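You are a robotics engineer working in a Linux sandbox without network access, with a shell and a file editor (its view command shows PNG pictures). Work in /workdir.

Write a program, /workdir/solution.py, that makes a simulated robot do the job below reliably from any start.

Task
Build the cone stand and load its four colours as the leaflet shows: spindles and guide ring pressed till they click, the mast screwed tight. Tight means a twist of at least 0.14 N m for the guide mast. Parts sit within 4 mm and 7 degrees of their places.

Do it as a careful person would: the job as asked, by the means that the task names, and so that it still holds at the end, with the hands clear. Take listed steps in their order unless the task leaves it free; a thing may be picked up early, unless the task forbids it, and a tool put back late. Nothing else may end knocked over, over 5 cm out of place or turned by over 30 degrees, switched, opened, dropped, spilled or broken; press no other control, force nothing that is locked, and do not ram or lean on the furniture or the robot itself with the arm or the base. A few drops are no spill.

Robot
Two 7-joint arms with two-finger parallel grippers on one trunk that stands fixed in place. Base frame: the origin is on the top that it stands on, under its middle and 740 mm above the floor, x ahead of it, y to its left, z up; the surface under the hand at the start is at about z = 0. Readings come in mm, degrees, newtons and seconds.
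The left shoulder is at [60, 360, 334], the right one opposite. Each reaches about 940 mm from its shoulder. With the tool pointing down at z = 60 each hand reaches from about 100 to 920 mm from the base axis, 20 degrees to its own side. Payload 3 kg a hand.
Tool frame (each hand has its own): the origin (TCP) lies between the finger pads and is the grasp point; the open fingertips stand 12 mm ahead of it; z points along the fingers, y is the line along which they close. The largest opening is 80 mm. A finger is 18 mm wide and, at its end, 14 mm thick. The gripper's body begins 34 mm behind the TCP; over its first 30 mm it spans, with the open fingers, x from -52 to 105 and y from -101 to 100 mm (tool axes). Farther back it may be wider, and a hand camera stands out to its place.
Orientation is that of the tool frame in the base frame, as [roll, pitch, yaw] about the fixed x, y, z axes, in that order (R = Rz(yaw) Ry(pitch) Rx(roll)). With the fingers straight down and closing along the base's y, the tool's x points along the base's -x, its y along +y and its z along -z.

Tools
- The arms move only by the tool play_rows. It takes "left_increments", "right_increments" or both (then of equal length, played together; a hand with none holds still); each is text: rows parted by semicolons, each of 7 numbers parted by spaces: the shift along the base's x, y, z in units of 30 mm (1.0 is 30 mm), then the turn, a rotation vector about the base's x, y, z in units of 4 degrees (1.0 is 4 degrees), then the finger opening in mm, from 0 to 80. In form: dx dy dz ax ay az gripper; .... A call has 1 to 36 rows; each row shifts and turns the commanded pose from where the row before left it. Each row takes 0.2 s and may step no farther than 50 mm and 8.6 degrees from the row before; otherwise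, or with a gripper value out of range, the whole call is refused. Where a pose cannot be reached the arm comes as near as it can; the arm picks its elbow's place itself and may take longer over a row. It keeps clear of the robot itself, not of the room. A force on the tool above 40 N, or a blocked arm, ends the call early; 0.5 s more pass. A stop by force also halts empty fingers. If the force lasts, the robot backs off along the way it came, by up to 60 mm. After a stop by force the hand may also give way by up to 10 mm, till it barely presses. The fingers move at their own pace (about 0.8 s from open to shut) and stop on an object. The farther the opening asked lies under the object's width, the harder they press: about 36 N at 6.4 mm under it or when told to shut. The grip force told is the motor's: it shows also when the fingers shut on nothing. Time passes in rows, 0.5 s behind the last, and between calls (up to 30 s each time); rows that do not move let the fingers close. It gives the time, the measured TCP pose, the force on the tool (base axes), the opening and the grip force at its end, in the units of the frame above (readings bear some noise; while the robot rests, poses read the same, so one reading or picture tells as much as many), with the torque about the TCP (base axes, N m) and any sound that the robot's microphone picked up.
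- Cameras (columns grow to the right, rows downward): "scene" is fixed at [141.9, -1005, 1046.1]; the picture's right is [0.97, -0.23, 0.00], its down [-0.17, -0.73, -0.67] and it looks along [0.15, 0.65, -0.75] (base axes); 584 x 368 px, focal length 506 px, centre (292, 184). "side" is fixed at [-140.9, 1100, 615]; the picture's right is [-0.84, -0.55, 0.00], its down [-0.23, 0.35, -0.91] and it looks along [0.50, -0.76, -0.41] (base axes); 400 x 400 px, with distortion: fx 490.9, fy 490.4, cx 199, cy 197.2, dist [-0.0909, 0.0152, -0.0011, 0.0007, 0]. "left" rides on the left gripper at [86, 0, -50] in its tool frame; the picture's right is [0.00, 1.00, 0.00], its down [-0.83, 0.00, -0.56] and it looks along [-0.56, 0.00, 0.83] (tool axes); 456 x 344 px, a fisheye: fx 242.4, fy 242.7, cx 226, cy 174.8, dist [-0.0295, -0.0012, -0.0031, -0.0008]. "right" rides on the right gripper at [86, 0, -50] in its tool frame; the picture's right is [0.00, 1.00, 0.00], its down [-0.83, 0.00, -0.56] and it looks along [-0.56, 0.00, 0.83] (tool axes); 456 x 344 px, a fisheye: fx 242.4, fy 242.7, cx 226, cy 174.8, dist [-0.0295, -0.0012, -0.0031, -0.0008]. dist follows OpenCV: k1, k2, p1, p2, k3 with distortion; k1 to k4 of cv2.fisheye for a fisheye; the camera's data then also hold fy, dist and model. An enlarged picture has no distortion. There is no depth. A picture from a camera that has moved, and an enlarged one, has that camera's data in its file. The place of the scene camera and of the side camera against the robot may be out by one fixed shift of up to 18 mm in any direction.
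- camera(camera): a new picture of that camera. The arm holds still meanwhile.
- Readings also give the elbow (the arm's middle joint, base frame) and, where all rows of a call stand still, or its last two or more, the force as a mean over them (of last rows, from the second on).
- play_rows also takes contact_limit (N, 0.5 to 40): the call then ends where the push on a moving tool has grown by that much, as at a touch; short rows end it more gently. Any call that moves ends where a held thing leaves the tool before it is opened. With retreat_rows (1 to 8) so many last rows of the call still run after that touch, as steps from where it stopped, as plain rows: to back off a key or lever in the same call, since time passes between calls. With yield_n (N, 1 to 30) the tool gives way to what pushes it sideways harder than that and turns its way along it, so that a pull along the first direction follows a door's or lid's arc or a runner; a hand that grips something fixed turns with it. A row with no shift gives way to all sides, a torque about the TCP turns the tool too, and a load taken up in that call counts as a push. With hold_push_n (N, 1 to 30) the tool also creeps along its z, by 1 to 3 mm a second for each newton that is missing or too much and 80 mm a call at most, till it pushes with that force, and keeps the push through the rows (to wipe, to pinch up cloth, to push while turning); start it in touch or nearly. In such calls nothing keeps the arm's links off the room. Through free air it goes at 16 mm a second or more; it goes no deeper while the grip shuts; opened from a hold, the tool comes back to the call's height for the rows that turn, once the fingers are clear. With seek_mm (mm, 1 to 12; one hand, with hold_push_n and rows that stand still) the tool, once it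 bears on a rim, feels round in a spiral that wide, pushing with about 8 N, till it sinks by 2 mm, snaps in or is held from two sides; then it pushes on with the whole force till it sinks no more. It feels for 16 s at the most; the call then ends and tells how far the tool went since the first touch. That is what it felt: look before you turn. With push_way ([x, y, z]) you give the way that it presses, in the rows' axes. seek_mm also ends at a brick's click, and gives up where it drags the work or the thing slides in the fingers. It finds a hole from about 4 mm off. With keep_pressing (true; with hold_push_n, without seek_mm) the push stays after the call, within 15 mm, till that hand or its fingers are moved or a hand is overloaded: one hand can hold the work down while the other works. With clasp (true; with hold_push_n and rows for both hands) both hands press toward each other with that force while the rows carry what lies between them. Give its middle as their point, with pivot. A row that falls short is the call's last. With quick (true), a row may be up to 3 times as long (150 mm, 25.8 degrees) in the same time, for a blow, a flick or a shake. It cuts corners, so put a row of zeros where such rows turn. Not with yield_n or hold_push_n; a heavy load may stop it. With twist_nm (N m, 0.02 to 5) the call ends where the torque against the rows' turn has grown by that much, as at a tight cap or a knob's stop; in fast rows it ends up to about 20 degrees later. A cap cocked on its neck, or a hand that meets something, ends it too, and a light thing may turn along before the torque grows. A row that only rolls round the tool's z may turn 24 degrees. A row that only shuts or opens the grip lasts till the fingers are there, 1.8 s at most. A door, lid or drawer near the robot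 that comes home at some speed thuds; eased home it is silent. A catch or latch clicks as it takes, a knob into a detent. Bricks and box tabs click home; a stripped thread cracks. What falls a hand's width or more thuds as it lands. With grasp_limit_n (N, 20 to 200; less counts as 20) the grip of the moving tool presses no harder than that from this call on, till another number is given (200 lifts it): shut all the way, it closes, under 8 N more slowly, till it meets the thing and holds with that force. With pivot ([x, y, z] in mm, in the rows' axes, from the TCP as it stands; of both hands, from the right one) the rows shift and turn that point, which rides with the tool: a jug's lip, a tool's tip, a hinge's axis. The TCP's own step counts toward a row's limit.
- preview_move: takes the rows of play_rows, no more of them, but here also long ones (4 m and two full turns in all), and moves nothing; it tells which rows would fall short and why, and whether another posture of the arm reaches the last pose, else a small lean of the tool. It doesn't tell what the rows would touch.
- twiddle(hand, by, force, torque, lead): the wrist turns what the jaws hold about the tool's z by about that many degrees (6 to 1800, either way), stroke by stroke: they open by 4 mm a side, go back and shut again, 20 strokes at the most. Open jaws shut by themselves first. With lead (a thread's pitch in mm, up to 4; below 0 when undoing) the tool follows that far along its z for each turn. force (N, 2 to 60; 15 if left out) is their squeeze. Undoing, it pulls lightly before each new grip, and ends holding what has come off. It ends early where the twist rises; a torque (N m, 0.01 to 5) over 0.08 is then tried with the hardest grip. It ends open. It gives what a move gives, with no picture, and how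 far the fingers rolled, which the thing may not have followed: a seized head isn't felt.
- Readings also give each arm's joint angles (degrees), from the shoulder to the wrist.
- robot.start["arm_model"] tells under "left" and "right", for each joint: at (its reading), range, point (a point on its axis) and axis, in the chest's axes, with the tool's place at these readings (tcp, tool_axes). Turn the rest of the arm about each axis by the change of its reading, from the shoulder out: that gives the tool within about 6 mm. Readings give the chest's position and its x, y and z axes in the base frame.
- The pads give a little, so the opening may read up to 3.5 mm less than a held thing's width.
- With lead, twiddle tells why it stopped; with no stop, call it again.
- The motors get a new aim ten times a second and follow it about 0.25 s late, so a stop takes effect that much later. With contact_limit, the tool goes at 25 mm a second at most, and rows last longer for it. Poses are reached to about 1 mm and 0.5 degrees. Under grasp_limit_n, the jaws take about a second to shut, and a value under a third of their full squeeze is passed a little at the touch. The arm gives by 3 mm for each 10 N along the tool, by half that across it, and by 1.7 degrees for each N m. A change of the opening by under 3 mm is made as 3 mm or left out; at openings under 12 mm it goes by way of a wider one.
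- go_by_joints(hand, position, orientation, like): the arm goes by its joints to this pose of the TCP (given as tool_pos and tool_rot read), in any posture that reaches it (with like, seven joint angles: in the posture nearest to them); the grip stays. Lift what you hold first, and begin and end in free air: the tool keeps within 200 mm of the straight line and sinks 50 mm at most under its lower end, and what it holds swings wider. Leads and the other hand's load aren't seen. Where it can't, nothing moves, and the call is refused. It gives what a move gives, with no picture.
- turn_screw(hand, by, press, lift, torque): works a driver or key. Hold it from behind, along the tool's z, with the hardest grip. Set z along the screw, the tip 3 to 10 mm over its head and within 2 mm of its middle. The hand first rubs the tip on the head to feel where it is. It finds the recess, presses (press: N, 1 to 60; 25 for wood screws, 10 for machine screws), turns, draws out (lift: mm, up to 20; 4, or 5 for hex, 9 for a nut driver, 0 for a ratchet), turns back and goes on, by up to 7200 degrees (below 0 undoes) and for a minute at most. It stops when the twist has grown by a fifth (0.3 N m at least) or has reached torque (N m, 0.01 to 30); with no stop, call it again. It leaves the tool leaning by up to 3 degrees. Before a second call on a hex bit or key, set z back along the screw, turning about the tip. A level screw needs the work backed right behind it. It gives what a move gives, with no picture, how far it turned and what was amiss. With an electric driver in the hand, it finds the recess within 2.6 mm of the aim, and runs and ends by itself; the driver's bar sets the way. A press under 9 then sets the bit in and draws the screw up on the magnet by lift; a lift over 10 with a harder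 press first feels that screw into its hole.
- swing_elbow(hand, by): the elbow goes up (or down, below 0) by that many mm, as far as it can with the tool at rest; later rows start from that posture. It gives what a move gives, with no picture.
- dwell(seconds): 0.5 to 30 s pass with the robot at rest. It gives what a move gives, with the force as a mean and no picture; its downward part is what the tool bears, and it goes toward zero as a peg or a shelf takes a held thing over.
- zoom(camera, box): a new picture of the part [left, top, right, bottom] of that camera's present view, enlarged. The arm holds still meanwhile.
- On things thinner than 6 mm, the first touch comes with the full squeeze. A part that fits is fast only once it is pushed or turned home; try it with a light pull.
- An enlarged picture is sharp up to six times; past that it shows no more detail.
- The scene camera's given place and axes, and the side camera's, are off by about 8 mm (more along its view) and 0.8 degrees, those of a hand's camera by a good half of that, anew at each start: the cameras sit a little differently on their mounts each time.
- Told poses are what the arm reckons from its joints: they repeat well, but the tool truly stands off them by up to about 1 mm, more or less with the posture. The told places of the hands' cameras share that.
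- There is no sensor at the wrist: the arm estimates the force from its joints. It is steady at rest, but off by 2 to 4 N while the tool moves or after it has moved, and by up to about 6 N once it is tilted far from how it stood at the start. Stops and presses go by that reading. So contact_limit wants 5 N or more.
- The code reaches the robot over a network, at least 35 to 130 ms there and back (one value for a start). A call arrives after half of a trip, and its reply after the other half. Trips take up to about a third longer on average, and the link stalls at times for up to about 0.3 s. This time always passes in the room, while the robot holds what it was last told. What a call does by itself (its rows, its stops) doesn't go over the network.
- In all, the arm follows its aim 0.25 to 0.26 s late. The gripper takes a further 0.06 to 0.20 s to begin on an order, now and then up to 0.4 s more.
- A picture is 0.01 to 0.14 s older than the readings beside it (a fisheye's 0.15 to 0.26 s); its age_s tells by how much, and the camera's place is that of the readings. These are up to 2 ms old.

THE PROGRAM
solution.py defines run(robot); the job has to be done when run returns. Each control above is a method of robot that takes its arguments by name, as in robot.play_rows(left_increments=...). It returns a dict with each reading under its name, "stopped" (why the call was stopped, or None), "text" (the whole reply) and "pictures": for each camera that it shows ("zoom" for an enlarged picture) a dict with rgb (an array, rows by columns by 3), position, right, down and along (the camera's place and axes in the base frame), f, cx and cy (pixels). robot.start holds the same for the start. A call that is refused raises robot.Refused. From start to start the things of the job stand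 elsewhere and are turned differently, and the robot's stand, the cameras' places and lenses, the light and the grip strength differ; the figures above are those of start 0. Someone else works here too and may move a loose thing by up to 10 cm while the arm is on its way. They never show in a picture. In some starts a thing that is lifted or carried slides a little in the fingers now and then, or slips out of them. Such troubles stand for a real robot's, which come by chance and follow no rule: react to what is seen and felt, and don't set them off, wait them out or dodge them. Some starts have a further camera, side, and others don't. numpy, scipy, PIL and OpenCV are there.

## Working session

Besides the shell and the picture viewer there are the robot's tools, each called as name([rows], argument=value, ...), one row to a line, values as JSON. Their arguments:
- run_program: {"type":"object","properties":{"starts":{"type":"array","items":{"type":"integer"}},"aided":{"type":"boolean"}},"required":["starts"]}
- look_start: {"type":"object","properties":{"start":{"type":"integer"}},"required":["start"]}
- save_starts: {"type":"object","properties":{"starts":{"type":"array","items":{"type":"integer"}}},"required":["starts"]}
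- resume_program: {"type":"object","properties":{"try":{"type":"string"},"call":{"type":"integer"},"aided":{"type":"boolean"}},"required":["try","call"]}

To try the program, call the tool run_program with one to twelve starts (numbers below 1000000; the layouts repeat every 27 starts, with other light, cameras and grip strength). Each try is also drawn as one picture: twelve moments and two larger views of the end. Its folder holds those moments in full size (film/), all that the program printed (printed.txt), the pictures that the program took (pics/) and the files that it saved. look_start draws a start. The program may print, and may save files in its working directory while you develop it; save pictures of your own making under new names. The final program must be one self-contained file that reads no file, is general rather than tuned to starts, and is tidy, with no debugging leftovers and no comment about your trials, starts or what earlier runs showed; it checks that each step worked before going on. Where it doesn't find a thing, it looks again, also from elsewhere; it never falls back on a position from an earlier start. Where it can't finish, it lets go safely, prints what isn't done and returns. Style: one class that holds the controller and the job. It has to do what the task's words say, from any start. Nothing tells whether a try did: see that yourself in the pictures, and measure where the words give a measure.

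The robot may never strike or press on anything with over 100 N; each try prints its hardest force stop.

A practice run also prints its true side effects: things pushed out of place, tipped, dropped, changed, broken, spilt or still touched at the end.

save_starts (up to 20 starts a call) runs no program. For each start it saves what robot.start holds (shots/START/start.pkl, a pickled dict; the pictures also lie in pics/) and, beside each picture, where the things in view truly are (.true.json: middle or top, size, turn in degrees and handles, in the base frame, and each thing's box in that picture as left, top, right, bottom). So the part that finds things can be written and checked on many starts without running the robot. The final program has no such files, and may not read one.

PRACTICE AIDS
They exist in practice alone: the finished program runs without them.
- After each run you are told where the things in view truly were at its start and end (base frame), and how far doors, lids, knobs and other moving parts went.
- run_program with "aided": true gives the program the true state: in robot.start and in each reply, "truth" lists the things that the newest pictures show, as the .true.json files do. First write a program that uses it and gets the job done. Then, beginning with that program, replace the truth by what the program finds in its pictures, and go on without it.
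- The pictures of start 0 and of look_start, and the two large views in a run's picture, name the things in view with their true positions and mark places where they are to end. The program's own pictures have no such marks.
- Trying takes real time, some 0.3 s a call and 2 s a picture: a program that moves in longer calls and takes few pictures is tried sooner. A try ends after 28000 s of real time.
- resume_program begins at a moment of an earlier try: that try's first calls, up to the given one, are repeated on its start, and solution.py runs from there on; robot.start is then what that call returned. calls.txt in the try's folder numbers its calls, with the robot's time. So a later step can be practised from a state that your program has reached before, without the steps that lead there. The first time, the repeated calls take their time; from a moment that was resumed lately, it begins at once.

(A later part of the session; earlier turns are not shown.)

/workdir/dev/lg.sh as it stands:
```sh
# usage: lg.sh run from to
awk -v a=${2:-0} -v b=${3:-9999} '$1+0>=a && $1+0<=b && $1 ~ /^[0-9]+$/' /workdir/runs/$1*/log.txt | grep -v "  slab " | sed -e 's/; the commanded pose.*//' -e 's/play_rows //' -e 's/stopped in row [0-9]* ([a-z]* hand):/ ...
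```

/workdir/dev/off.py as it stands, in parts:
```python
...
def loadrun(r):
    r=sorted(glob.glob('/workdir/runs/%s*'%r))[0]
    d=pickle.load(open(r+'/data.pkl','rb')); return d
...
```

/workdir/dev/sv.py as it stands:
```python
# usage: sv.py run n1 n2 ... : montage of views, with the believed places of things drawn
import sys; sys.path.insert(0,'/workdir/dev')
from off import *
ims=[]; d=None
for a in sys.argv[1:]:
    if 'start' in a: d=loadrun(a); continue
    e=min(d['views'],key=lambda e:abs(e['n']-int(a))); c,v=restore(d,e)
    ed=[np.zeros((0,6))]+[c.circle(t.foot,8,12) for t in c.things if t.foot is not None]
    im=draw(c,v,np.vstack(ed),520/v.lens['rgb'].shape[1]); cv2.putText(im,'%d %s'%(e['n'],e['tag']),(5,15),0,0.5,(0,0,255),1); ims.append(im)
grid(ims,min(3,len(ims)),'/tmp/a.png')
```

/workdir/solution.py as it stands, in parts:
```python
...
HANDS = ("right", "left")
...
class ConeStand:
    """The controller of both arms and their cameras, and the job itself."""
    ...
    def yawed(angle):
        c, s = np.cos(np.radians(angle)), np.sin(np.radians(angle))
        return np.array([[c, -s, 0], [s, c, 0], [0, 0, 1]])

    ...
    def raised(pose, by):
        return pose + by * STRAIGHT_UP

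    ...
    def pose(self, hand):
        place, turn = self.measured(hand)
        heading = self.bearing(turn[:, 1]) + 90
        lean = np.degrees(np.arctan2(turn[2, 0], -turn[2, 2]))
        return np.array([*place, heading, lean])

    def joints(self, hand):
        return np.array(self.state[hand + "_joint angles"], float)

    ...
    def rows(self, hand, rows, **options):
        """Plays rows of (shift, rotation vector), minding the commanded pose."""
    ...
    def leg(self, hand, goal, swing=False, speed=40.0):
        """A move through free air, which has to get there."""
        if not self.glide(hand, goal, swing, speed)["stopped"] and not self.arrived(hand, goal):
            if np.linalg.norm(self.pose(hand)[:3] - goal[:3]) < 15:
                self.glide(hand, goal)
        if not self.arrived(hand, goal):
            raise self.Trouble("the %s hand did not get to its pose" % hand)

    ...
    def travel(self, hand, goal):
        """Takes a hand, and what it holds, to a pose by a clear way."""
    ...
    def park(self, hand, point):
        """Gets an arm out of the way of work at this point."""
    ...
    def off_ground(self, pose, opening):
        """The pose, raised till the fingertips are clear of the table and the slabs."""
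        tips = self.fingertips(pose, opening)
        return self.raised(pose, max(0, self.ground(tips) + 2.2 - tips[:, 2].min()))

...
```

```bash
cd /workdir; grep -n "GRIP felt" runs/037_start135/log.txt | head -20; grep -n "GRIP felt" runs/037_start132/log.txt | head -3; W=220 sh dev/lg.sh 037_start135 250 700 | awk '/GRIP felt pad \[16/{f=1} f' | head -70
```

```text
88:243 GRIP felt pad [371.4 289.5   0. ]  left 195 22 4 c0 t=504
99:269 GRIP felt pad [486.1 371.8   0. ]  left 180 12 4 c0 t=548
109:295 GRIP felt pad [298.4 390.2   0. ]  left 180 32 4 c4 t=590
119:322 GRIP felt pad [164.9 251.8   0. ]  left 120 42 4 c29 t=636
125:346 NO GRIP felt pad [ 91.5 238.8   0. ]
132:368 NO GRIP felt pad [ 92.6 238.7   0. ]
139:396 NO GRIP felt pad [ 89.7 239.    0. ]
146:422 GRIP felt pad [ 92.5 235.9   0. ]  left 60 42 4 c264 t=981
148:435 NO GRIP felt pad [ 91.6 238.    0. ]
155:456 NO GRIP felt pad [ 92.2 238.5   0. ]
162:484 NO GRIP felt pad [ 92.  238.1   0. ]
169:512 NO GRIP felt pad [ 90.2 238.9   0. ]
176:538 NO GRIP felt pad [ 91.6 239.3   0. ]
183:564 GRIP felt pad [ 92.9 235.9   0. ]  left 60 42 4 c263 t=1546
185:577 NO GRIP felt pad [ 91.4 238.    0. ]
192:598 NO GRIP felt pad [ 89.4 237.9   0. ]
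199:626 NO GRIP felt pad [ 92.2 238.    0. ]
88:248 GRIP felt pad [251.8 408.5   0. ]  left 180 42 4 c4 t=509
99:277 GRIP felt pad [205. 309.   0.]  left 165 42 4 c28 t=556
111:305 GRIP felt pad [394.  296.4   0. ]  right 240 0 4 c0 t=600
322 GRIP felt pad [164.9 251.8 0. ] left 120 42 4 c29 t=636
330 close [165.1 251.2 0. ] 0.65 true-est [-1.1 1.8 0.5] tilt 0/0
334 picked 52.0 0.0
337 TROUBLE lose the felt pad slipped out of the left hand fit 0.19
346 refound True [('f', array([ 91.5, 238.8, 0. ]))]
346 FOUND felt pad mid [ 91.5 238.8 4.5] [0.0, 0.0, 1.0] None 0.82 true-est [-0.5 0.2 0.5] tilt 0/0
346 NO GRIP felt pad [ 91.5 238.8 0. ]
346 PUSH felt pad [ 91.5 238.8 4.5] ('left', array([ 39.9, 235.5, 18.1, 105. , 50. ]), array([30., 0., 0.]))
354 ! left t=718 [ 40.3 235.8 47.9] F [-0.7, 1.3, 5.3] T [-0.46, -0.12, 0.34] w 3.9 0.0 left hand out of reach, approached as far as the arm can: row 3 (row 3: the arm would meet the robot's body; short by 3.0 mm and 0.0
354 off pose left [ 0.4 0.3 29.8 0.1 0.1] [-0.7, 1.3, 5.3] [ 92.5 10. -3.9 169.3 14.1 51. -0.4]
355 TROUBLE grasp no hand could get at the felt pad fit 0.82
368 refound True [('f', array([ 92.6, 238.7, 0. ]))]
368 FOUND felt pad mid [ 92.6 238.7 4.5] [0.0, 0.0, 1.0] None 0.79 true-est [-1.6 0.3 0.5] tilt 0/0
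368 NO GRIP felt pad [ 92.6 238.7 0. ]
368 PUSH felt pad [ 92.6 238.7 4.5] ('left', array([ 41. , 235.4, 18.1, 105. , 50. ]), array([30., 0., 0.]))
382 ! left t=833 [ 41.1 235.7 47.8] F [-1.4, 2.2, 5.3] T [-0.5, -0.11, 0.15] w 3.9 0.1 left hand out of reach, approached as far as the arm can: row 3 (row 3: the arm would meet the robot's body; short by 3.0 mm and 0.0 
382 off pose left [ 0.1 0.3 29.7 0.1 0.1] [-1.4, 2.2, 5.3] [ 91.9 10. -3.5 169.2 13.8 51. -0.3]
383 TROUBLE grasp no hand could get at the felt pad fit 0.79
396 refound True [('f', array([ 89.7, 239. , 0. ]))]
396 FOUND felt pad mid [ 89.7 239. 4.5] [0.0, 0.0, 1.0] None 0.78 true-est [1.3 0. 0.5] tilt 0/0
396 NO GRIP felt pad [ 89.7 239. 0. ]
396 PUSH felt pad [ 89.7 239. 4.5] ('left', array([136.9, 262.3, 18.1, 120. , 50. ]), array([-26., -15., 0.]))
408 ! left t=942 [136.1 262.4 48.9] F [-0.8, 1.8, 6.3] T [-0.53, -0.21, 0.31] w 3.9 0.0 left hand out of reach, approached as far as the arm can: row 3 (row 3: the arm would meet the robot's body; short by 4.0 mm and 0.0
408 off pose left [-0.8 0.1 30.8 -0. 0.1] [-0.8, 1.8, 6.3] [ 49.3 9.9 5.6 169. -5.9 51.4 1. ]
409 TROUBLE grasp no hand could get at the felt pad fit 0.78
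422 refound True [('f', array([ 92.5, 235.9, 0. ]))]
422 FOUND felt pad mid [ 92.5 235.9 4.5] [0.0, 0.0, 1.0] None 0.38 true-est [-1.5 3.1 0.5] tilt 0/0
422 GRIP felt pad [ 92.5 235.9 0. ] left 60 42 4 c264 t=981
435 close [ 91.6 238. 0. ] 0.72 true-est [-0.6 1. 0.5] tilt 0/0
435 NO GRIP felt pad [ 91.6 238. 0. ]
435 PUSH felt pad [ 91.6 238. 4.5] ('left', array([ 39.9, 234.7, 18.1, 105. , 50. ]), array([30., 0., 0.]))
442 ! left t=1061 [ 40.2 234.7 47.8] F [-1.6, 1.8, 4.7] T [-0.22, -0.04, 0.32] w 4.3 0.1 left hand out of reach, approached as far as the arm can: row 3 (row 3: the arm would meet the robot's body; short by 3.0 mm and 0.
442 off pose left [ 0.3 0. 29.7 -0. -0.1] [-1.6, 1.8, 4.7] [ 79. 10. 8.2 169.4 10.8 50.3 1.8]
443 TROUBLE grasp no hand could get at the felt pad fit 0.72
456 refound True [('f', array([ 92.2, 238.5, 0. ]))]
456 FOUND felt pad mid [ 92.2 238.5 4.5] [0.0, 0.0, 1.0] None 0.75 true-est [-1.2 0.5 0.5] tilt 0/0
456 NO GRIP felt pad [ 92.2 238.5 0. ]
456 PUSH felt pad [ 92.2 238.5 4.5] ('left', array([ 40.6, 235.2, 18.1, 105. , 50. ]), array([30., 0., 0.]))
470 ! left t=1175 [ 40.3 235.3 47.7] F [-0.9, 2.1, 5.3] T [-0.49, -0.27, 0.42] w 4.3 0.0 left hand out of reach, approached as far as the arm can: row 3 (row 3: the arm would meet the robot's body; short by 3.0 mm and 0.
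470 off pose left [-0.3 0.1 29.6 -0.3 -0.2] [-0.9, 2.1, 5.3] [ 92.3 9.8 -3.5 169.4 13.9 50.8 -0.5]
471 TROUBLE grasp no hand could get at the felt pad fit 0.75
484 refound True [('f', array([ 92. , 238.1, 0. ]))]
484 FOUND felt pad mid [ 92. 238.1 4.5] [0.0, 0.0, 1.0] None 0.55 true-est [-1. 0.9 0.5] tilt 0/0
484 NO GRIP felt pad [ 92. 238.1 0. ]
484 PUSH felt pad [ 92. 238.1 4.5] ('left', array([ 40.4, 234.8, 18.1, 105. , 50. ]), array([30., 0., 0.]))
498 ! left t=1291 [ 40.4 234.6 47.5] F [-1.3, 1.6, 6.4] T [-0.68, 0.0, 0.33] w 4.3 0.1 left hand out of reach, approached as far as the arm can: row 3 (row 3: the arm would meet the robot's body; short by 3.0 mm and 0.0 
498 off pose left [-0. -0.2 29.4 -0.2 0. ] [-1.3, 1.6, 6.4] [ 92.4 10. -3.7 169.2 14.1 50.9 -0.6]
499 TROUBLE grasp no hand could get at the felt pad fit 0.55
512 refound True [('f', array([ 90.2, 238.9, 0. ]))]
512 FOUND felt pad mid [ 90.2 238.9 4.5] [0.0, 0.0, 1.0] None 0.73 true-est [0.8 0.1 0.5] tilt 0/0
512 NO GRIP felt pad [ 90.2 238.9 0. ]
512 PUSH felt pad [ 90.2 238.9 4.5] ('left', array([137.3, 262.2, 18.1, 120. , 50. ]), array([-26., -15., 0.]))
524 ! left t=1400 [137. 262.2 48.2] F [-1.7, 2.2, 6.5] T [-0.55, -0.21, 0.32] w 4.3 0.1 left hand out of reach, approached as far as the arm can: row 3 (row 3: the arm would meet the robot's body; short by 3.0 mm and 0.0
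524 off pose left [-0.3 -0. 30.1 -0.1 0.2] [-1.7, 2.2, 6.5] [ 50. 10.1 4.8 168.8 -5.8 51.4 0.6]
525 TROUBLE grasp no hand could get at the felt pad fit 0.73
538 refound True [('f', array([ 91.6, 239.3, 0. ]))]
538 FOUND felt pad mid [ 91.6 239.3 4.5] [0.0, 0.0, 1.0] None 0.80 true-est [-0.6 -0.3 0.5] tilt 0/0
538 NO GRIP felt pad [ 91.6 239.3 0. ]
538 PUSH felt pad [ 91.6 239.3 4.5] ('left', array([138.8, 262.5, 18.1, 120. , 50. ]), array([-26., -15., 0.]))
550 ! left t=1507 [138.8 262.9 48.8] F [-1.6, 1.5, 5.8] T [-0.56, -0.25, 0.26] w 4.3 0.0 left hand out of reach, approached as far as the arm can: row 3 (row 3: the arm would meet the robot's body; short by 4.0 mm and 0.
550 off pose left [-0. 0.4 30.7 -0.2 0.1] [-1.6, 1.5, 5.8] [ 48.4 10. 6. 168.8 -6.7 51.5 1.1]
551 TROUBLE grasp no hand could get at the felt pad fit 0.80
564 refound True [('f', array([ 92.9, 235.9, 0. ]))]
564 FOUND felt pad mid [ 92.9 235.9 4.5] [0.0, 0.0, 1.0] None 0.83 true-est [-1.9 3.1 0.5] tilt 0/0
564 GRIP felt pad [ 92.9 235.9 0. ] left 60 42 4 c263 t=1546
577 close [ 91.4 238. 0. ] 0.70 true-est [-0.4 1. 0.5] tilt 0/0
577 NO GRIP felt pad [ 91.4 238. 0. ]
577 PUSH felt pad [ 91.4 238. 4.5] ('left', array([ 39.8, 234.7, 18.1, 105. , 50. ]), array([30., 0., 0.]))
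584 ! left t=1627 [ 39.2 234.6 47.7] F [-1.5, 2.8, 6.6] T [-0.64, -0.24, 0.25] w 4.2 0.1 left hand out of reach, approached as far as the arm can: row 3 (row 3: the arm would meet the robot's body; short by 3.0 mm and 0.
584 off pose left [-0.6 -0.1 29.6 0.1 0. ] [-1.5, 2.8, 6.6] [ 69.6 10.4 16.6 169.4 8.4 50.1 3.9]
```

```bash
cd /workdir; sed -n 328,340p runs/037_start135/all.txt; echo; grep -n "" runs/037_start132/log.txt | sed -n 99,110p | cut -c1-200; sed -n 281,292p runs/037_start132/all.txt; python - <<'E'
import pickle,sys,numpy as np
sys.path.insert(0,'dev')
from off import *
d=loadrun('037_start135')
for e in d['views']:
    if 325<=e['n']<=346:
        print(e['n'],e['tag'],e['tool'][0],[ (t['centre'],t['tilt']) for t in e['truth'] if 'felt' in t['name'] and t['centre'][0]<200])
E
grep -h "PUSH\|slipped" runs/03[3-5]*/log.txt 2>/dev/null | grep "felt" | head
```

```text
328 dwell right t=648.5 [ 202.9 -889.5  278.6] F[0.3, 1.1, 0.2] w36.2 g0.2 {'seconds': 0.7}
329 camera right t=648.5 [ 202.9 -889.5  278.6] F[0.3, 1.1, 0.2] w36.2 g0.2 {'camera': 'left'}
330 zoom right t=648.5 [ 202.9 -889.5  278.6] F[0.3, 1.1, 0.2] w36.2 g0.2 {'camera': 'left', 'box': [155, 116, 262, 224]}
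331 play_rows left t=650.0 [207.3 206.4 115.8] F[-0.2, 2.4, 6.6] w74.0 g0.0 {}
332 play_rows left t=655.2 [165.6 248.9  17.8] F[-1.1, 2.0, 6.1] w74.0 g0.0 {'contact_limit': 12}
333 play_rows left t=656.5 [165.6 249.   17.8] F[-1.0, 1.9, 6.2] w52.0 g0.0 {}
334 dwell right t=657.8 [ 202.9 -889.5  278.6] F[0.3, 1.2, 0.2] w36.2 g0.1 {'seconds': 0.7}
335 play_rows left t=659.6 [184.1 229.1  63.4] F[-0.9, 1.8, 5.5] w52.0 g0.1 {}
336 dwell right t=660.9 [ 203.  -889.4  278.6] F[0.3, 1.1, 0.2] w36.2 g0.2 {'seconds': 0.7}
337 zoom right t=660.9 [ 203.  -889.4  278.6] F[0.3, 1.1, 0.2] w36.2 g0.2 {'camera': 'left', 'box': [107, 103, 347, 344]}
338 play_rows left t=664.8 [183.8 228.5 140.2] F[-0.5, 1.7, 4.4] w52.0 g0.0 {'contact_limit': 20}
339 play_rows left t=665.8 [183.9 227.9 170.5] F[-0.5, 0.1, 5.1] w80.0 g0.2 {}
340 play_rows left t=667.8 [266.1 141.4 210.8] F[-1.1, 0.4, 5.0] w80.0 g0.0 {}

99:277 GRIP felt pad [205. 309.   0.]  left 165 42 4 c28 t=556
100:284   slab block [304.1 195.2   6.3]
101:284   refound False [('f', array([394. , 296.4,   0. ]))]
102:285   close [205.2 310.9   0. ] 0.69 true-est [0.8 1.1 0.5] tilt 0/0
103:289   picked 52.7 1.6
104:292   hold pad [-8.9 -1.  14.8] 39.8 0.80 true-est [ 0.9  0.5 -0.6] tilt 0/2 w 52.5 0.6
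105:292   to plate [ 50. -50.] 0.0 [85.9 39.8]
106:298   slab plate [300.4  31.1  -3.9]
107:298   refound False [('r', array([ 411. , -188.6,    0. ])), ('y', array([ 200.6, -172. ,    0. ])), ('g', array([ 312.1, -242.3,    0. ])), ('b', array([ 281.4, -147.2,    0. ]))]
108:299   hold pad [-9.5 -0.3 14.1] 38.8 0.75 true-est [ 0.9  1.1 -0.2] tilt 2/1 w 52.5 0.5
109:301   set down [346.2 -22.4  41.9]
110:305   seat fit [-0.2 -0.5 -1.3] 0.88 true-est [0.2 0.2 0.5] tilt 0/0
281 play_rows left t=564.5 [265.2 287.6 150.4] F[-1.1, 0.6, -0.9] w74.1 g0.0 {}
282 play_rows left t=565.4 [265.7 287.7 119.7] F[1.1, -0.1, 0.2] w74.1 g0.0 {}
283 dwell right t=566.7 [ 203.1 -889.7  278. ] F[-0.5, -0.7, 1.1] w36.1 g0.0 {'seconds': 0.7}
284 camera right t=566.7 [ 203.1 -889.7  278. ] F[-0.5, -0.7, 1.1] w36.1 g0.0 {'camera': 'left'}
285 zoom right t=566.7 [ 203.1 -889.7  278. ] F[-0.5, -0.7, 1.1] w36.1 g0.0 {'camera': 'left', 'box': [179, 115, 287, 223]}
286 play_rows left t=568.3 [263.3 290.6 115.3] F[0.5, -0.1, 0.1] w74.1 g0.0 {}
287 play_rows left t=573.4 [207.6 309.9  17.8] F[1.2, 0.0, 1.4] w74.1 g0.0 {'contact_limit': 12}
288 play_rows left t=574.8 [207.5 309.9  17.8] F[1.2, -0.4, 2.1] w52.5 g1.4 {}
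289 dwell right t=576.0 [ 203.1 -889.7  278. ] F[-0.5, -0.7, 1.0] w36.1 g0.1 {'seconds': 0.7}
290 play_rows left t=577.8 [232.2 300.7  63.2] F[-0.2, 1.1, -0.1] w52.5 g1.2 {}
291 dwell right t=579.0 [ 203.1 -889.7  278. ] F[-0.6, -0.7, 1.0] w36.1 g0.0 {'seconds': 0.7}
292 zoom right t=579.0 [ 203.1 -889.7  278. ] F[-0.6, -0.7, 1.0] w36.1 g0.0 {'camera': 'left', 'box': [109, 104, 348, 344]}
329 approach [209.2 204.9 120.7] [([164.0, 253.0, 5.0], 0)]
330 look_closely [209.2 204.9 120.7] [([164.0, 253.0, 5.0], 0)]
337 check_hold [184.  229.2  63.2] [([91.0, 239.0, 5.0], 0)]
343 look_round [157.2 148.5 230.7] [([91.0, 239.0, 5.0], 0)]
346 look_round [265.4 251.6 230.2] [([91.0, 239.0, 5.0], 0)]
665 TROUBLE lose the felt pad slipped out of the left hand fit 0.73
934 TROUBLE lose the felt pad slipped out of the left hand fit 0.66
1475 TROUBLE lose the felt pad slipped out of the left hand fit 0.73
```

```bash
cd /workdir; python dev/sv.py 037_start135 328 330 337; for r in runs/02[7-9]_* runs/03[0-7]_*; do if grep -q "felt pad slipped" $r/printed.txt; then echo $r $(grep -c "felt pad slipped" $r/printed.txt) $(grep -c "slipped" $r/printed.txt); fi; done
```

```text
runs/027_start41 1 1
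runs/027_start52 1 1
runs/027_start53 1 1
runs/029_start80 1 1
runs/029_start81 1 1
runs/030_start100 1 1
runs/030_start103 1 1
runs/030_start104 1 1
runs/030_start108 1 2
runs/030_start110 1 1
runs/031_start113 1 1
runs/031_start114 1 3
runs/031_start115 1 2
runs/031_start116 1 2
runs/031_start58 1 1
runs/034_start3 2 10
runs/034_start5 1 8
runs/036_start132 1 1
runs/036_start135 1 5
runs/037_start135 1 1
```

View /tmp/a.png

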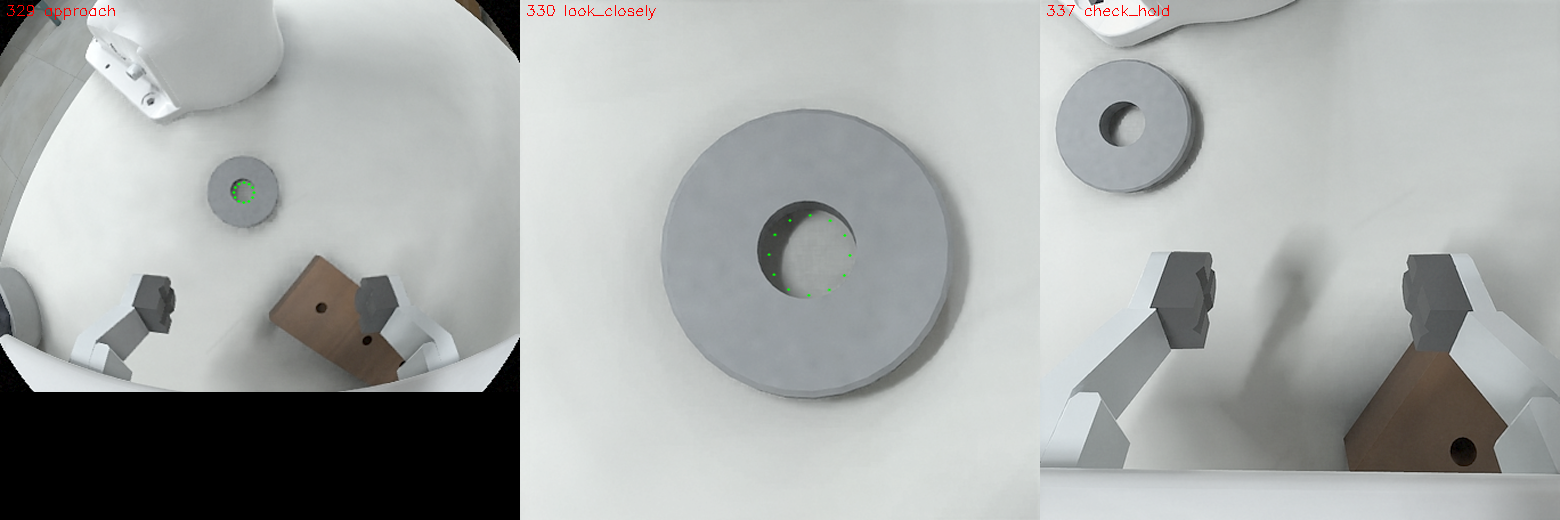

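```bash
cd /workdir; cat dev/exp_body.py; echo ------; cat dev/exp_pad.py; echo -----; cat dev/collect_body.py | head -40; echo ----; cat dev/off.py; cat dev/t42.py
```

```text
    def lose(self, hand): pass
    def collect(self):
        import pickle
        self.data=[]; T=self.state['truth']
        for h in HANDS:
            p=self.pose(h); self.leg(h,np.array([min(p[0],440),p[1],360,180,0.]))
        for h in HANDS:
            self.leg(h,np.array([380,-240*self.arms[h].side,340,180,20.]),True)
        def keep(tag,h,v): self.data.append(dict(tag=tag,hand=h,pic=v.lens,tool=v.tool))
        for h in HANDS:
            keep('survey',h,self.look(h)); T=T+self.state['truth']
        U=[]
        for t in T:
            if not any(u['name']==t['name'] and u['centre']==t['centre'] for u in U): U.append(t)
        b=[t for t in U if 'base' in t['name']][0]; self.plate=np.array([*b['centre'][:2],b['yaw']+90])
        h='right'; self.park('left',np.array([350,0,0])); s=1
        for dx,dy,z,roll,lean in ((0,0,250,0,25),(-20,40,190,85,0),(30,-30,190,0,0),(-20,-40,190,-90,0),(0,20,190,-180,0),(10,0,150,-45,10),(0,0,120,-45,0),(0,0,120,45,0),(0,0,140,-135,25),(0,0,140,-45,-20)):
            p=np.array([self.plate[0]+dx,self.plate[1]+dy,z,0,lean]); p[3]=self.bearing(p[:3]-self.arms[h].foot)+180-s*roll
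            if lean==25 and roll==0: self.travel(h,p)
            else: self.leg(h,p,True)
            keep('calib0',h,self.look(h,self.on(self.plate,(0,0),15),105))
            self.call('dwell',seconds=1.0)
            keep('calib',h,self.look(h,self.on(self.plate,(0,0),15),105))
        pickle.dump(dict(data=self.data,truth=U,start={k:v for k,v in self.robot.start.items()}),open('data.pkl','wb'))

def run(robot):
    ConeStand(robot).collect()
------


def run(robot):
    c = ConeStand(robot)
    np.set_printoptions(precision=1, suppress=True)
    T = [t for t in robot.start['truth'] if 'felt pad' in t['name']]
    t = max(T, key=lambda t: t['centre'][0])
    pad = [x for x in c.things if x.kind == 'pad'][0]
    pad.foot = np.array([*t['centre'][:2], 0.0])
    h = 'left'
    out = []
    def rd(r): return '%.1f/%.1f%s' % (r[h + '_width'], r[h + '_grasp_force'], '!' if r['stopped'] else '')
    def seq(ops):
        return c.call('play_rows', left_increments=';'.join('0 0 0 0 0 0 %g' % o for o in ops))
    for lean, ops in [(0, [52]), (0, [60, 56, 52]), (12, [60, 56, 52]), (22, [58, 52]), (0, [58, 54, 50]), (12, [58, 54, 50]), (22, [59, 55, 51]), (12, [59, 55, 51]), (0, [50]), (12, [57, 54, 51]), (0, [57, 53])]:
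        g = c.grip_pose(pad, 180, lean)
        c.arms[h].opening = 74
        c.leg(h, c.raised(g, 60)); c.leg(h, g, speed=12)
        s = '%d %s: ' % (lean, ops)
        s += rd(seq(ops)); c.arms[h].opening = ops[-1]
        s += ' ' + rd(c.call('dwell', seconds=0.5)); s += ' ' + rd(c.call('dwell', seconds=1))
        s += ' up ' + rd(c.glide(h, c.raised(g, 30), speed=12)); s += ' ' + rd(c.glide(h, c.raised(g, 100), speed=30))
        s += ' ' + rd(c.glide(h, c.raised(g, 1), speed=20))
        c.set_opening(h, 74)
        c.leg(h, c.raised(g, 100))
        r = c.call('camera', camera=h)
        t = min([t for t in r['truth'] if 'felt pad' in t['name']], key=lambda t: np.linalg.norm(t['centre'] - pad.foot))
        s += ' %s' % (np.array(t['centre']) - pad.foot)
        pad.foot = np.array([*t['centre'][:2], 0.0])
        print(s)
-----
    def lose(self, hand): pass
    def shoot(self, hand, point, radius):
        arm=self.arms[hand]; place,turn=self.measured(hand); L=arm.lens
        c=place+turn@arm.mount[0]; V=turn@arm.mount[1]; q=(point-c)@V
        r=np.hypot(q[0],q[1]); th=np.arctan2(r,q[2]); u=np.array([L['cx'],L['cy']])+L['f']*th*(1+L['dist'][0]*th**2)*q[:2]/r
        h=max(38,L['f']*np.arctan(radius/np.linalg.norm(q)))
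        box=[int(max(0,u[0]-h)),int(max(0,u[1]-h)),int(min(456,u[0]+h)),int(min(344,u[1]+h))]
        return self.call('zoom',camera=hand,box=box)['pictures']['zoom']
    def keep(self,tag,hand,pic,**k):
        self.data.append(dict(tag=tag,hand=hand,pic=pic,tool=self.measured(hand),**k))
    def collect(self):
        import pickle
        self.data=[]; T=self.state['truth']
        for h in HANDS:
            p=self.pose(h); self.leg(h,np.array([min(p[0],440),p[1],360,180,0.]))
        for h in HANDS:
            self.leg(h,np.array([380,-240*self.arms[h].side,340,180,20.]),True)
        for h in HANDS:
            r=self.call('camera',camera=h); self.keep('survey',h,r['pictures'][h]); T=T+r['truth']
        U=[]
        for t in T:
            if not any(u['name']==t['name'] and u['centre']==t['centre'] for u in U): U.append(t)
        g=lambda n:[t for t in U if n in t['name']]
        b=g('base')[0]; self.plate=np.array([*b['centre'][:2],b['yaw']+90])
        if g('leaflet'):
            l=g('leaflet')[0]; a=l['yaw']+90; self.sheet=np.array([*(l['centre'][:2]-96*self.yawed(a)[:2,0]),a])
        for n,k in (('mast','mast'),('cone spindle','spindle'),('pad','pad'),('embroidery cone','cone'),('guide ring','ring')):
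            for t in g(n): self.things.append(SimpleNamespace(kind=k,foot=np.array([*t['centre'][:2],t['foot_top_z'][0]]),axis=UP))
        for h in HANDS[::-1]:
            self.park(self.other(h),np.array([350,0,0]))
            s=self.arms[h].side
            for dx,dy,z,roll,lean in ((0,0,250,0,25),(-20,40,190,85,0),(30,-30,190,0,0),(-20,-40,190,-90,0),(0,20,190,-180,0),(10,0,150,-45,10)):
                p=np.array([self.plate[0]+dx,self.plate[1]+dy,z,0,lean]); p[3]=self.bearing(p[:3]-self.arms[h].foot)+180-s*roll
                if lean==25: self.travel(h,p)
                else: self.leg(h,p,True)
                self.keep('calib',h,self.shoot(h,self.on(self.plate,(0,0),15),105))
                print(h,self.joints(h).round(),self.solve(h,p).round())
        h='right'
        self.travel(h,np.array([400,-100,300,180,0.]))
        self.keep('sheet',h,self.call('camera',camera=h)['pictures'][h])
----
import sys,pickle,glob,numpy as np,cv2,time
from types import SimpleNamespace
from scipy.spatial.transform import Rotation
def build():
    src=''.join(open(f).read() for f in sorted(glob.glob('/workdir/src/*.py')))
    G={'__name__':'sol'}; exec(compile(src,'sol','exec'),G); return G
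G=build()
def make(start):
    class Refused(Exception): pass
    return G['ConeStand'](SimpleNamespace(start=start,Refused=Refused))
def mkview(c,hand,pic,tool,width=80):
    c.state[hand+'_tool_pos']=tool[0]; c.state[hand+'_tool_rot']=Rotation.from_matrix(tool[1]).as_euler('xyz',degrees=True); c.state[hand+'_width']=width
    return c.view(hand,pic)
def draw(c,v,edges,k=1.0,im=None,col=(0,255,0)):
    if im is None:
        im=cv2.resize(np.ascontiguousarray(v.lens['rgb'][:,:,::-1]),None,fx=k,fy=k,interpolation=cv2.INTER_CUBIC); im=(255*(im/255.)**0.65).astype(np.uint8)
    for u in c.project(v,edges[:,:3]):
        if np.abs(u).max()<2000: cv2.circle(im,tuple(((u+.5)*k*16-8).astype(int)),12,col,-1,cv2.LINE_AA,4)
    return im
def grid(ims,cols,out):
    H=max(i.shape[0] for i in ims); W=max(i.shape[1] for i in ims)
    ims=[cv2.copyMakeBorder(i,0,H-i.shape[0],0,W-i.shape[1],0) for i in ims]
    while len(ims)%cols: ims.append(ims[0]*0)
    cv2.imwrite(out,np.vstack([np.hstack(ims[r:r+cols]) for r in range(0,len(ims),cols)]))
UP=np.array([0,0,1.])
def loadrun(r):
    r=sorted(glob.glob('/workdir/runs/%s*'%r))[0]
    d=pickle.load(open(r+'/data.pkl','rb')); return d
def upgrade(c,s):
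    """old snapshots -> new API"""
    slabs={'table':np.zeros(3),'plate':s['plate'],'block':s['block'],'sheet':s['sheet']}; c.slabs=slabs
    for i,t in enumerate(s['things']):
        P=G['PARTS'][t.kind]; t.tried=[]; t.lost_at=None
        t.goal=c.new_place('plate',tuple(map(float,t.seat)) if t.seat is not None else (G['CORNERS'][(i-1)%4] if t.kind not in('mast','ring') else (0.,0.)),P['entry'],P['home'])
        t.place=t.goal if t.seat is not None else (c.slot(t.kind,(float(t.slot),0.)) if t.slot is not None else None)
    s['slabs']=slabs
def restore(d,e,c=None):
    import copy
    c=c or make(d['start']); s=copy.deepcopy(e['snap']); h=e['hand']
    if 'slabs' not in s: upgrade(c,s)
    c.things,c.slabs=s['things'],s['slabs']
    for a in c.arms.values(): a.held=None
    for k,j in e.get('joints',{}).items(): c.state[k+'_joint angles']=j; c.arms[k].facing=e['facing'][k]
    c.arms[h].held=s['held']; c.arms[h].camera_error=s['err']; c.arms[h].white=s['white']; c.arms[h].exposure=s.get('exposure',1.0)
    return c,mkview(c,h,e['pic'],e['tool'],e['width'])
def at(d,n): return [e for e in d['views'] if e['n']==n][0]
np.set_printoptions(precision=2,suppress=True,linewidth=160)
from off import *
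for run,n,kind,foot,ax in (('032_start5',127,'mast',[411.8,114.1,9.7],[.86,.51,.01]),('032_start6',583,'spindle',[399.3,51.8,23.1],[.7,-.71,-.03]),('034_start6',154,'mast',[417.2,143.1,8.2],[-1,.09,.02]),('034_start6',637,'spindle',[381.3,143.2,10.],[-1,-.06,-.04])):
    d=loadrun(run); foot=np.array(foot); ax=np.array(ax); ax/=np.linalg.norm(ax)
    c,v=restore(d,[e for e in d['views'] if e['n']<=n][-1])
    for a in c.arms.values(): a.opening=80.
    th=[t for t in c.things if t.kind==kind and t.foot is None][0]; th.foot,th.axis=foot,ax
    for k in range(5):
        t0=time.time(); print(run,kind,th.foot,list(c.freeing_shifts(th))); r=c.choose_push(th); print('   ',r,'%.0fs'%(time.time()-t0),flush=True)
        if r is None: break
        th.foot=th.foot+r[2]*(1-8/np.linalg.norm(r[2]))
        if c.choose_grip(th): print('    gripped'); break
```

```bash
cd /workdir; cat > dev/exp_base.py <<'E'


def run(robot):
    import re, pickle
    c = ConeStand(robot); out = []
    np.set_printoptions(precision=1, suppress=True, linewidth=200)
    def probe(h, poses):
        place, axes = c.arms[h].aim; rows = []
        for p in poses:
            A = c.axes(p); rows.append(np.r_[(p[:3] - place) / 30, Rotation.from_matrix(A @ axes.T).as_rotvec(degrees=True) / 4, 74]); place, axes = p[:3], A
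        return robot.preview_move(**{h + '_increments': ';'.join(' '.join('%.5f' % v for v in r) for r in rows)})['text']
    def series(h, base, b, heading, lean, rs):
        ps = []
        for r in rs:
            p = np.array([*(base + c.yawed(b) @ [r, 0, 0])[:2], 0, heading, lean]); ps.append(c.off_ground(p, 74))
        return ps
    for h in HANDS:
        x, y = c.pose(h)[:2]; c.leg(h, np.array([min(x, 440), y, 360, 180, 0]))
    base = c.arms['left'].foot; rs = np.arange(200, 95, -4)
    c.park('right', base + [150, -100, 0])
    for b in (-95, -55, -15, 20, 60):
        p = np.array([*(base + c.yawed(b) @ [330, 0, 0])[:2], 300, b + 180, 20]); c.travel('left', p)
        for lean in (32, 42, 50):
            for phi in (0, 25, -25, 45, -45):
                ps = series('left', base, b, b + 180 + phi, lean, rs)
                first = series('left', base, b, b + 180 + phi, lean, [260])[0]
                t = probe('left', [c.raised(first, 100), first] + ps)
                out.append(('left', b, lean, phi, ps, t, None))
    c.park('left', base + [30, -120, 0])
    for b in (-100, -75, -45, -15):
        pt = base + c.yawed(b) @ [200, 0, 0]
        c.park('left', pt)
        p = np.array([330, 60, 330, 200, 0.])
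        for head, leans in ((b, (-22, -12, 0)), (b + 180, (32, 42, 50))):
            p[3] = head
            try: c.travel('right', p)
            except c.Trouble as e: print(b, head, e); continue
            for lean in leans:
                for phi in (0, 25, -25):
                    ps = series('right', base, b, head + phi, lean, rs)
                    first = series('right', base, b, head + phi, lean, [240])[0]
                    t = probe('right', [c.raised(first, 100), first] + ps)
                    out.append(('right', b, lean, phi, ps, t, c.joints('left')))
    pickle.dump(dict(out=out, start=dict(robot.start)), open('data.pkl', 'wb'))
    print(out[5][5][:600])
E
cat src/*.py dev/exp_base.py > solution.py
```

```text
(no output)
```

run_program(starts=[135], aided=true)

```text
start 135: the program crashed; ended at 18 s after 6 calls; force stops 0; side effects: none; picture: runs/038_start135/film.png
truly, at the start (base frame, mm): cone stand base middle [363.0, 11.0, 8.0], turned -85.0 degrees; felt pad middle [164.0, 253.0, 5.0], turned -68.0 degrees; red embroidery cone middle [445.0, -142.0, 50.0], turned -72.0 degrees; felt pad middle [298.0, 392.0, 5.0], turned -55.0 degrees; yellow embroidery cone middle [241.0, -270.0, 50.0], turned -78.0 degrees; felt pad middle [371.0, 291.0, 5.0], turned -83.0 degrees; green embroidery cone middle [464.0, -266.0, 50.0], turned -76.0 degrees; felt pad middle [487.0, 374.0, 5.0], turned -116.0 degrees; blue embroidery cone middle [330.0, -158.0, 50.0], turned -102.0 degrees; cone spindle middle [259.0, 206.0, 52.0], turned -98.0 degrees; cone spindle middle [309.0, 199.0, 52.0], turned -98.0 degrees; cone spindle middle [358.0, 192.0, 52.0], turned -98.0 degrees; cone spindle middle [408.0, 185.0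, 52.0], turned -98.0 degrees; guide mast middle [457.0, 178.0, 95.0], turned -98.0 degrees; guide ring middle [271.0, -436.0, 13.0], turned -107.0 degrees; cone stand leaflet middle [636.0, -90.0, 133.0], turned -96.0 degrees
truly, at the end (base frame, mm): cone stand base middle [363.0, 11.0, 8.0], turned -85.0 degrees; felt pad middle [164.0, 253.0, 5.0], turned -68.0 degrees; red embroidery cone middle [445.0, -142.0, 50.0], turned -72.0 degrees; felt pad middle [298.0, 392.0, 5.0], turned -55.0 degrees; yellow embroidery cone middle [241.0, -270.0, 50.0], turned -78.0 degrees; felt pad middle [371.0, 291.0, 5.0], turned -83.0 degrees; green embroidery cone middle [464.0, -266.0, 50.0], turned -76.0 degrees; felt pad middle [487.0, 374.0, 5.0], turned -116.0 degrees; blue embroidery cone middle [330.0, -158.0, 50.0], turned -102.0 degrees; cone spindle middle [259.0, 206.0, 52.0], turned -98.0 degrees; cone spindle middle [309.0, 199.0, 52.0], turned -98.0 degrees; cone spindle middle [358.0, 192.0, 52.0], turned -98.0 degrees; cone spindle middle [408.0, 185.0, 52.0], turned -98.0 degrees; guide mast middle [457.0, 178.0, 95.0], turned -98.0 degrees; guide ring middle [271.0, -436.0, 13.0], turned -107.0 degrees; ribbon reel middle [744.0, 380.0, 11.0], turned -80.0 degrees
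Traceback (most recent call last):
  File "solution.py", line 2041, in run
    p = np.array([*(base + c.yawed(b) @ [330, 0, 0])[:2], 300, b + 180, 20]); c.travel('left', p)
                                                                              ~~~~~~~~^^^^^^^^^^^
  File "solution.py", line 594, in travel
    raise self.Trouble("there is no clear way for the %s hand" % hand)
<run_path>.ConeStand.Trouble: there is no clear way for the left hand
```

```bash
cd /workdir; sed -i "s/p = np.array(\[\*(base + c.yawed(b) @ \[330, 0, 0\])\[:2\], 300, b + 180, 20\]); c.travel('left', p)/bb = max(b, -60); p = np.array([*(base + c.yawed(bb) @ [380, 0, 0])[:2], 300, bb + 180, 20]); c.travel('left', p)/" dev/exp_base.py; sed -i "s/first = series('left', base, b, b + 180 + phi, lean, \[260\])/first = series('left', base, b, b + 180 + phi, lean, [260 if b > -80 else 200])/; s/ps = series('left', base, b, b + 180 + phi, lean, rs)/ps = series('left', base, b, b + 180 + phi, lean, rs[5:])/; s/for b in (-95, -55/for b in (-85, -55/" dev/exp_base.py; cat src/*.py dev/exp_base.py > solution.py
```

```text
(no output)
```

run_program(starts=[135], aided=true)

```text
start 135: the program ran to its end; ended at 108 s after 167 calls; force stops 0; side effects: none; picture: runs/039_start135/film.png
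truly, at the start (base frame, mm): cone stand base middle [363.0, 11.0, 8.0], turned -85.0 degrees; felt pad middle [164.0, 253.0, 5.0], turned -68.0 degrees; red embroidery cone middle [445.0, -142.0, 50.0], turned -72.0 degrees; felt pad middle [298.0, 392.0, 5.0], turned -55.0 degrees; yellow embroidery cone middle [241.0, -270.0, 50.0], turned -78.0 degrees; felt pad middle [371.0, 291.0, 5.0], turned -83.0 degrees; green embroidery cone middle [464.0, -266.0, 50.0], turned -76.0 degrees; felt pad middle [487.0, 374.0, 5.0], turned -116.0 degrees; blue embroidery cone middle [330.0, -158.0, 50.0], turned -102.0 degrees; cone spindle middle [259.0, 206.0, 52.0], turned -98.0 degrees; cone spindle middle [309.0, 199.0, 52.0], turned -98.0 degrees; cone spindle middle [358.0, 192.0, 52.0], turned -98.0 degrees; cone spindle middle [408.0, 185.0, 52.0], turned -98.0 degrees; guide mast middle [457.0, 178.0, 95.0], turned -98.0 degrees; guide ring middle [271.0, -436.0, 13.0], turned -107.0 degrees; cone stand leaflet middle [636.0, -90.0, 133.0], turned -96.0 degrees
truly, at the end (base frame, mm): cone stand base middle [363.0, 11.0, 8.0], turned -85.0 degrees; felt pad middle [164.0, 253.0, 5.0], turned -68.0 degrees; red embroidery cone middle [445.0, -142.0, 50.0], turned -72.0 degrees; felt pad middle [298.0, 392.0, 5.0], turned -55.0 degrees; yellow embroidery cone middle [241.0, -270.0, 50.0], turned -78.0 degrees; felt pad middle [371.0, 291.0, 5.0], turned -83.0 degrees; green embroidery cone middle [464.0, -266.0, 50.0], turned -76.0 degrees; felt pad middle [487.0, 374.0, 5.0], turned -116.0 degrees; blue embroidery cone middle [330.0, -158.0, 50.0], turned -102.0 degrees; cone spindle middle [259.0, 206.0, 52.0], turned -98.0 degrees; cone spindle middle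 [309.0, 199.0, 52.0], turned -98.0 degrees; cone spindle middle [358.0, 192.0, 52.0], turned -98.0 degrees; cone spindle middle [408.0, 185.0, 52.0], turned -98.0 degrees; guide mast middle [457.0, 178.0, 95.0], turned -98.0 degrees; guide ring middle [271.0, -436.0, 13.0], turned -107.0 degrees; spindle block middle [358.0, 192.0, 10.0], turned -98.0 degrees
-75 105 there is no clear way for the right hand
left hand would fall short: row 14, 15, 16, 17, 18, 19, 20, 21, 22, 23, 24 (row 14: the arm would meet the robot's body; short by 6.0 mm and 0.0 degrees; no clear posture reaches the last pose from here; it does with the tool turned by [30.0, 3.0, 0.0] degrees about the base axes)
```

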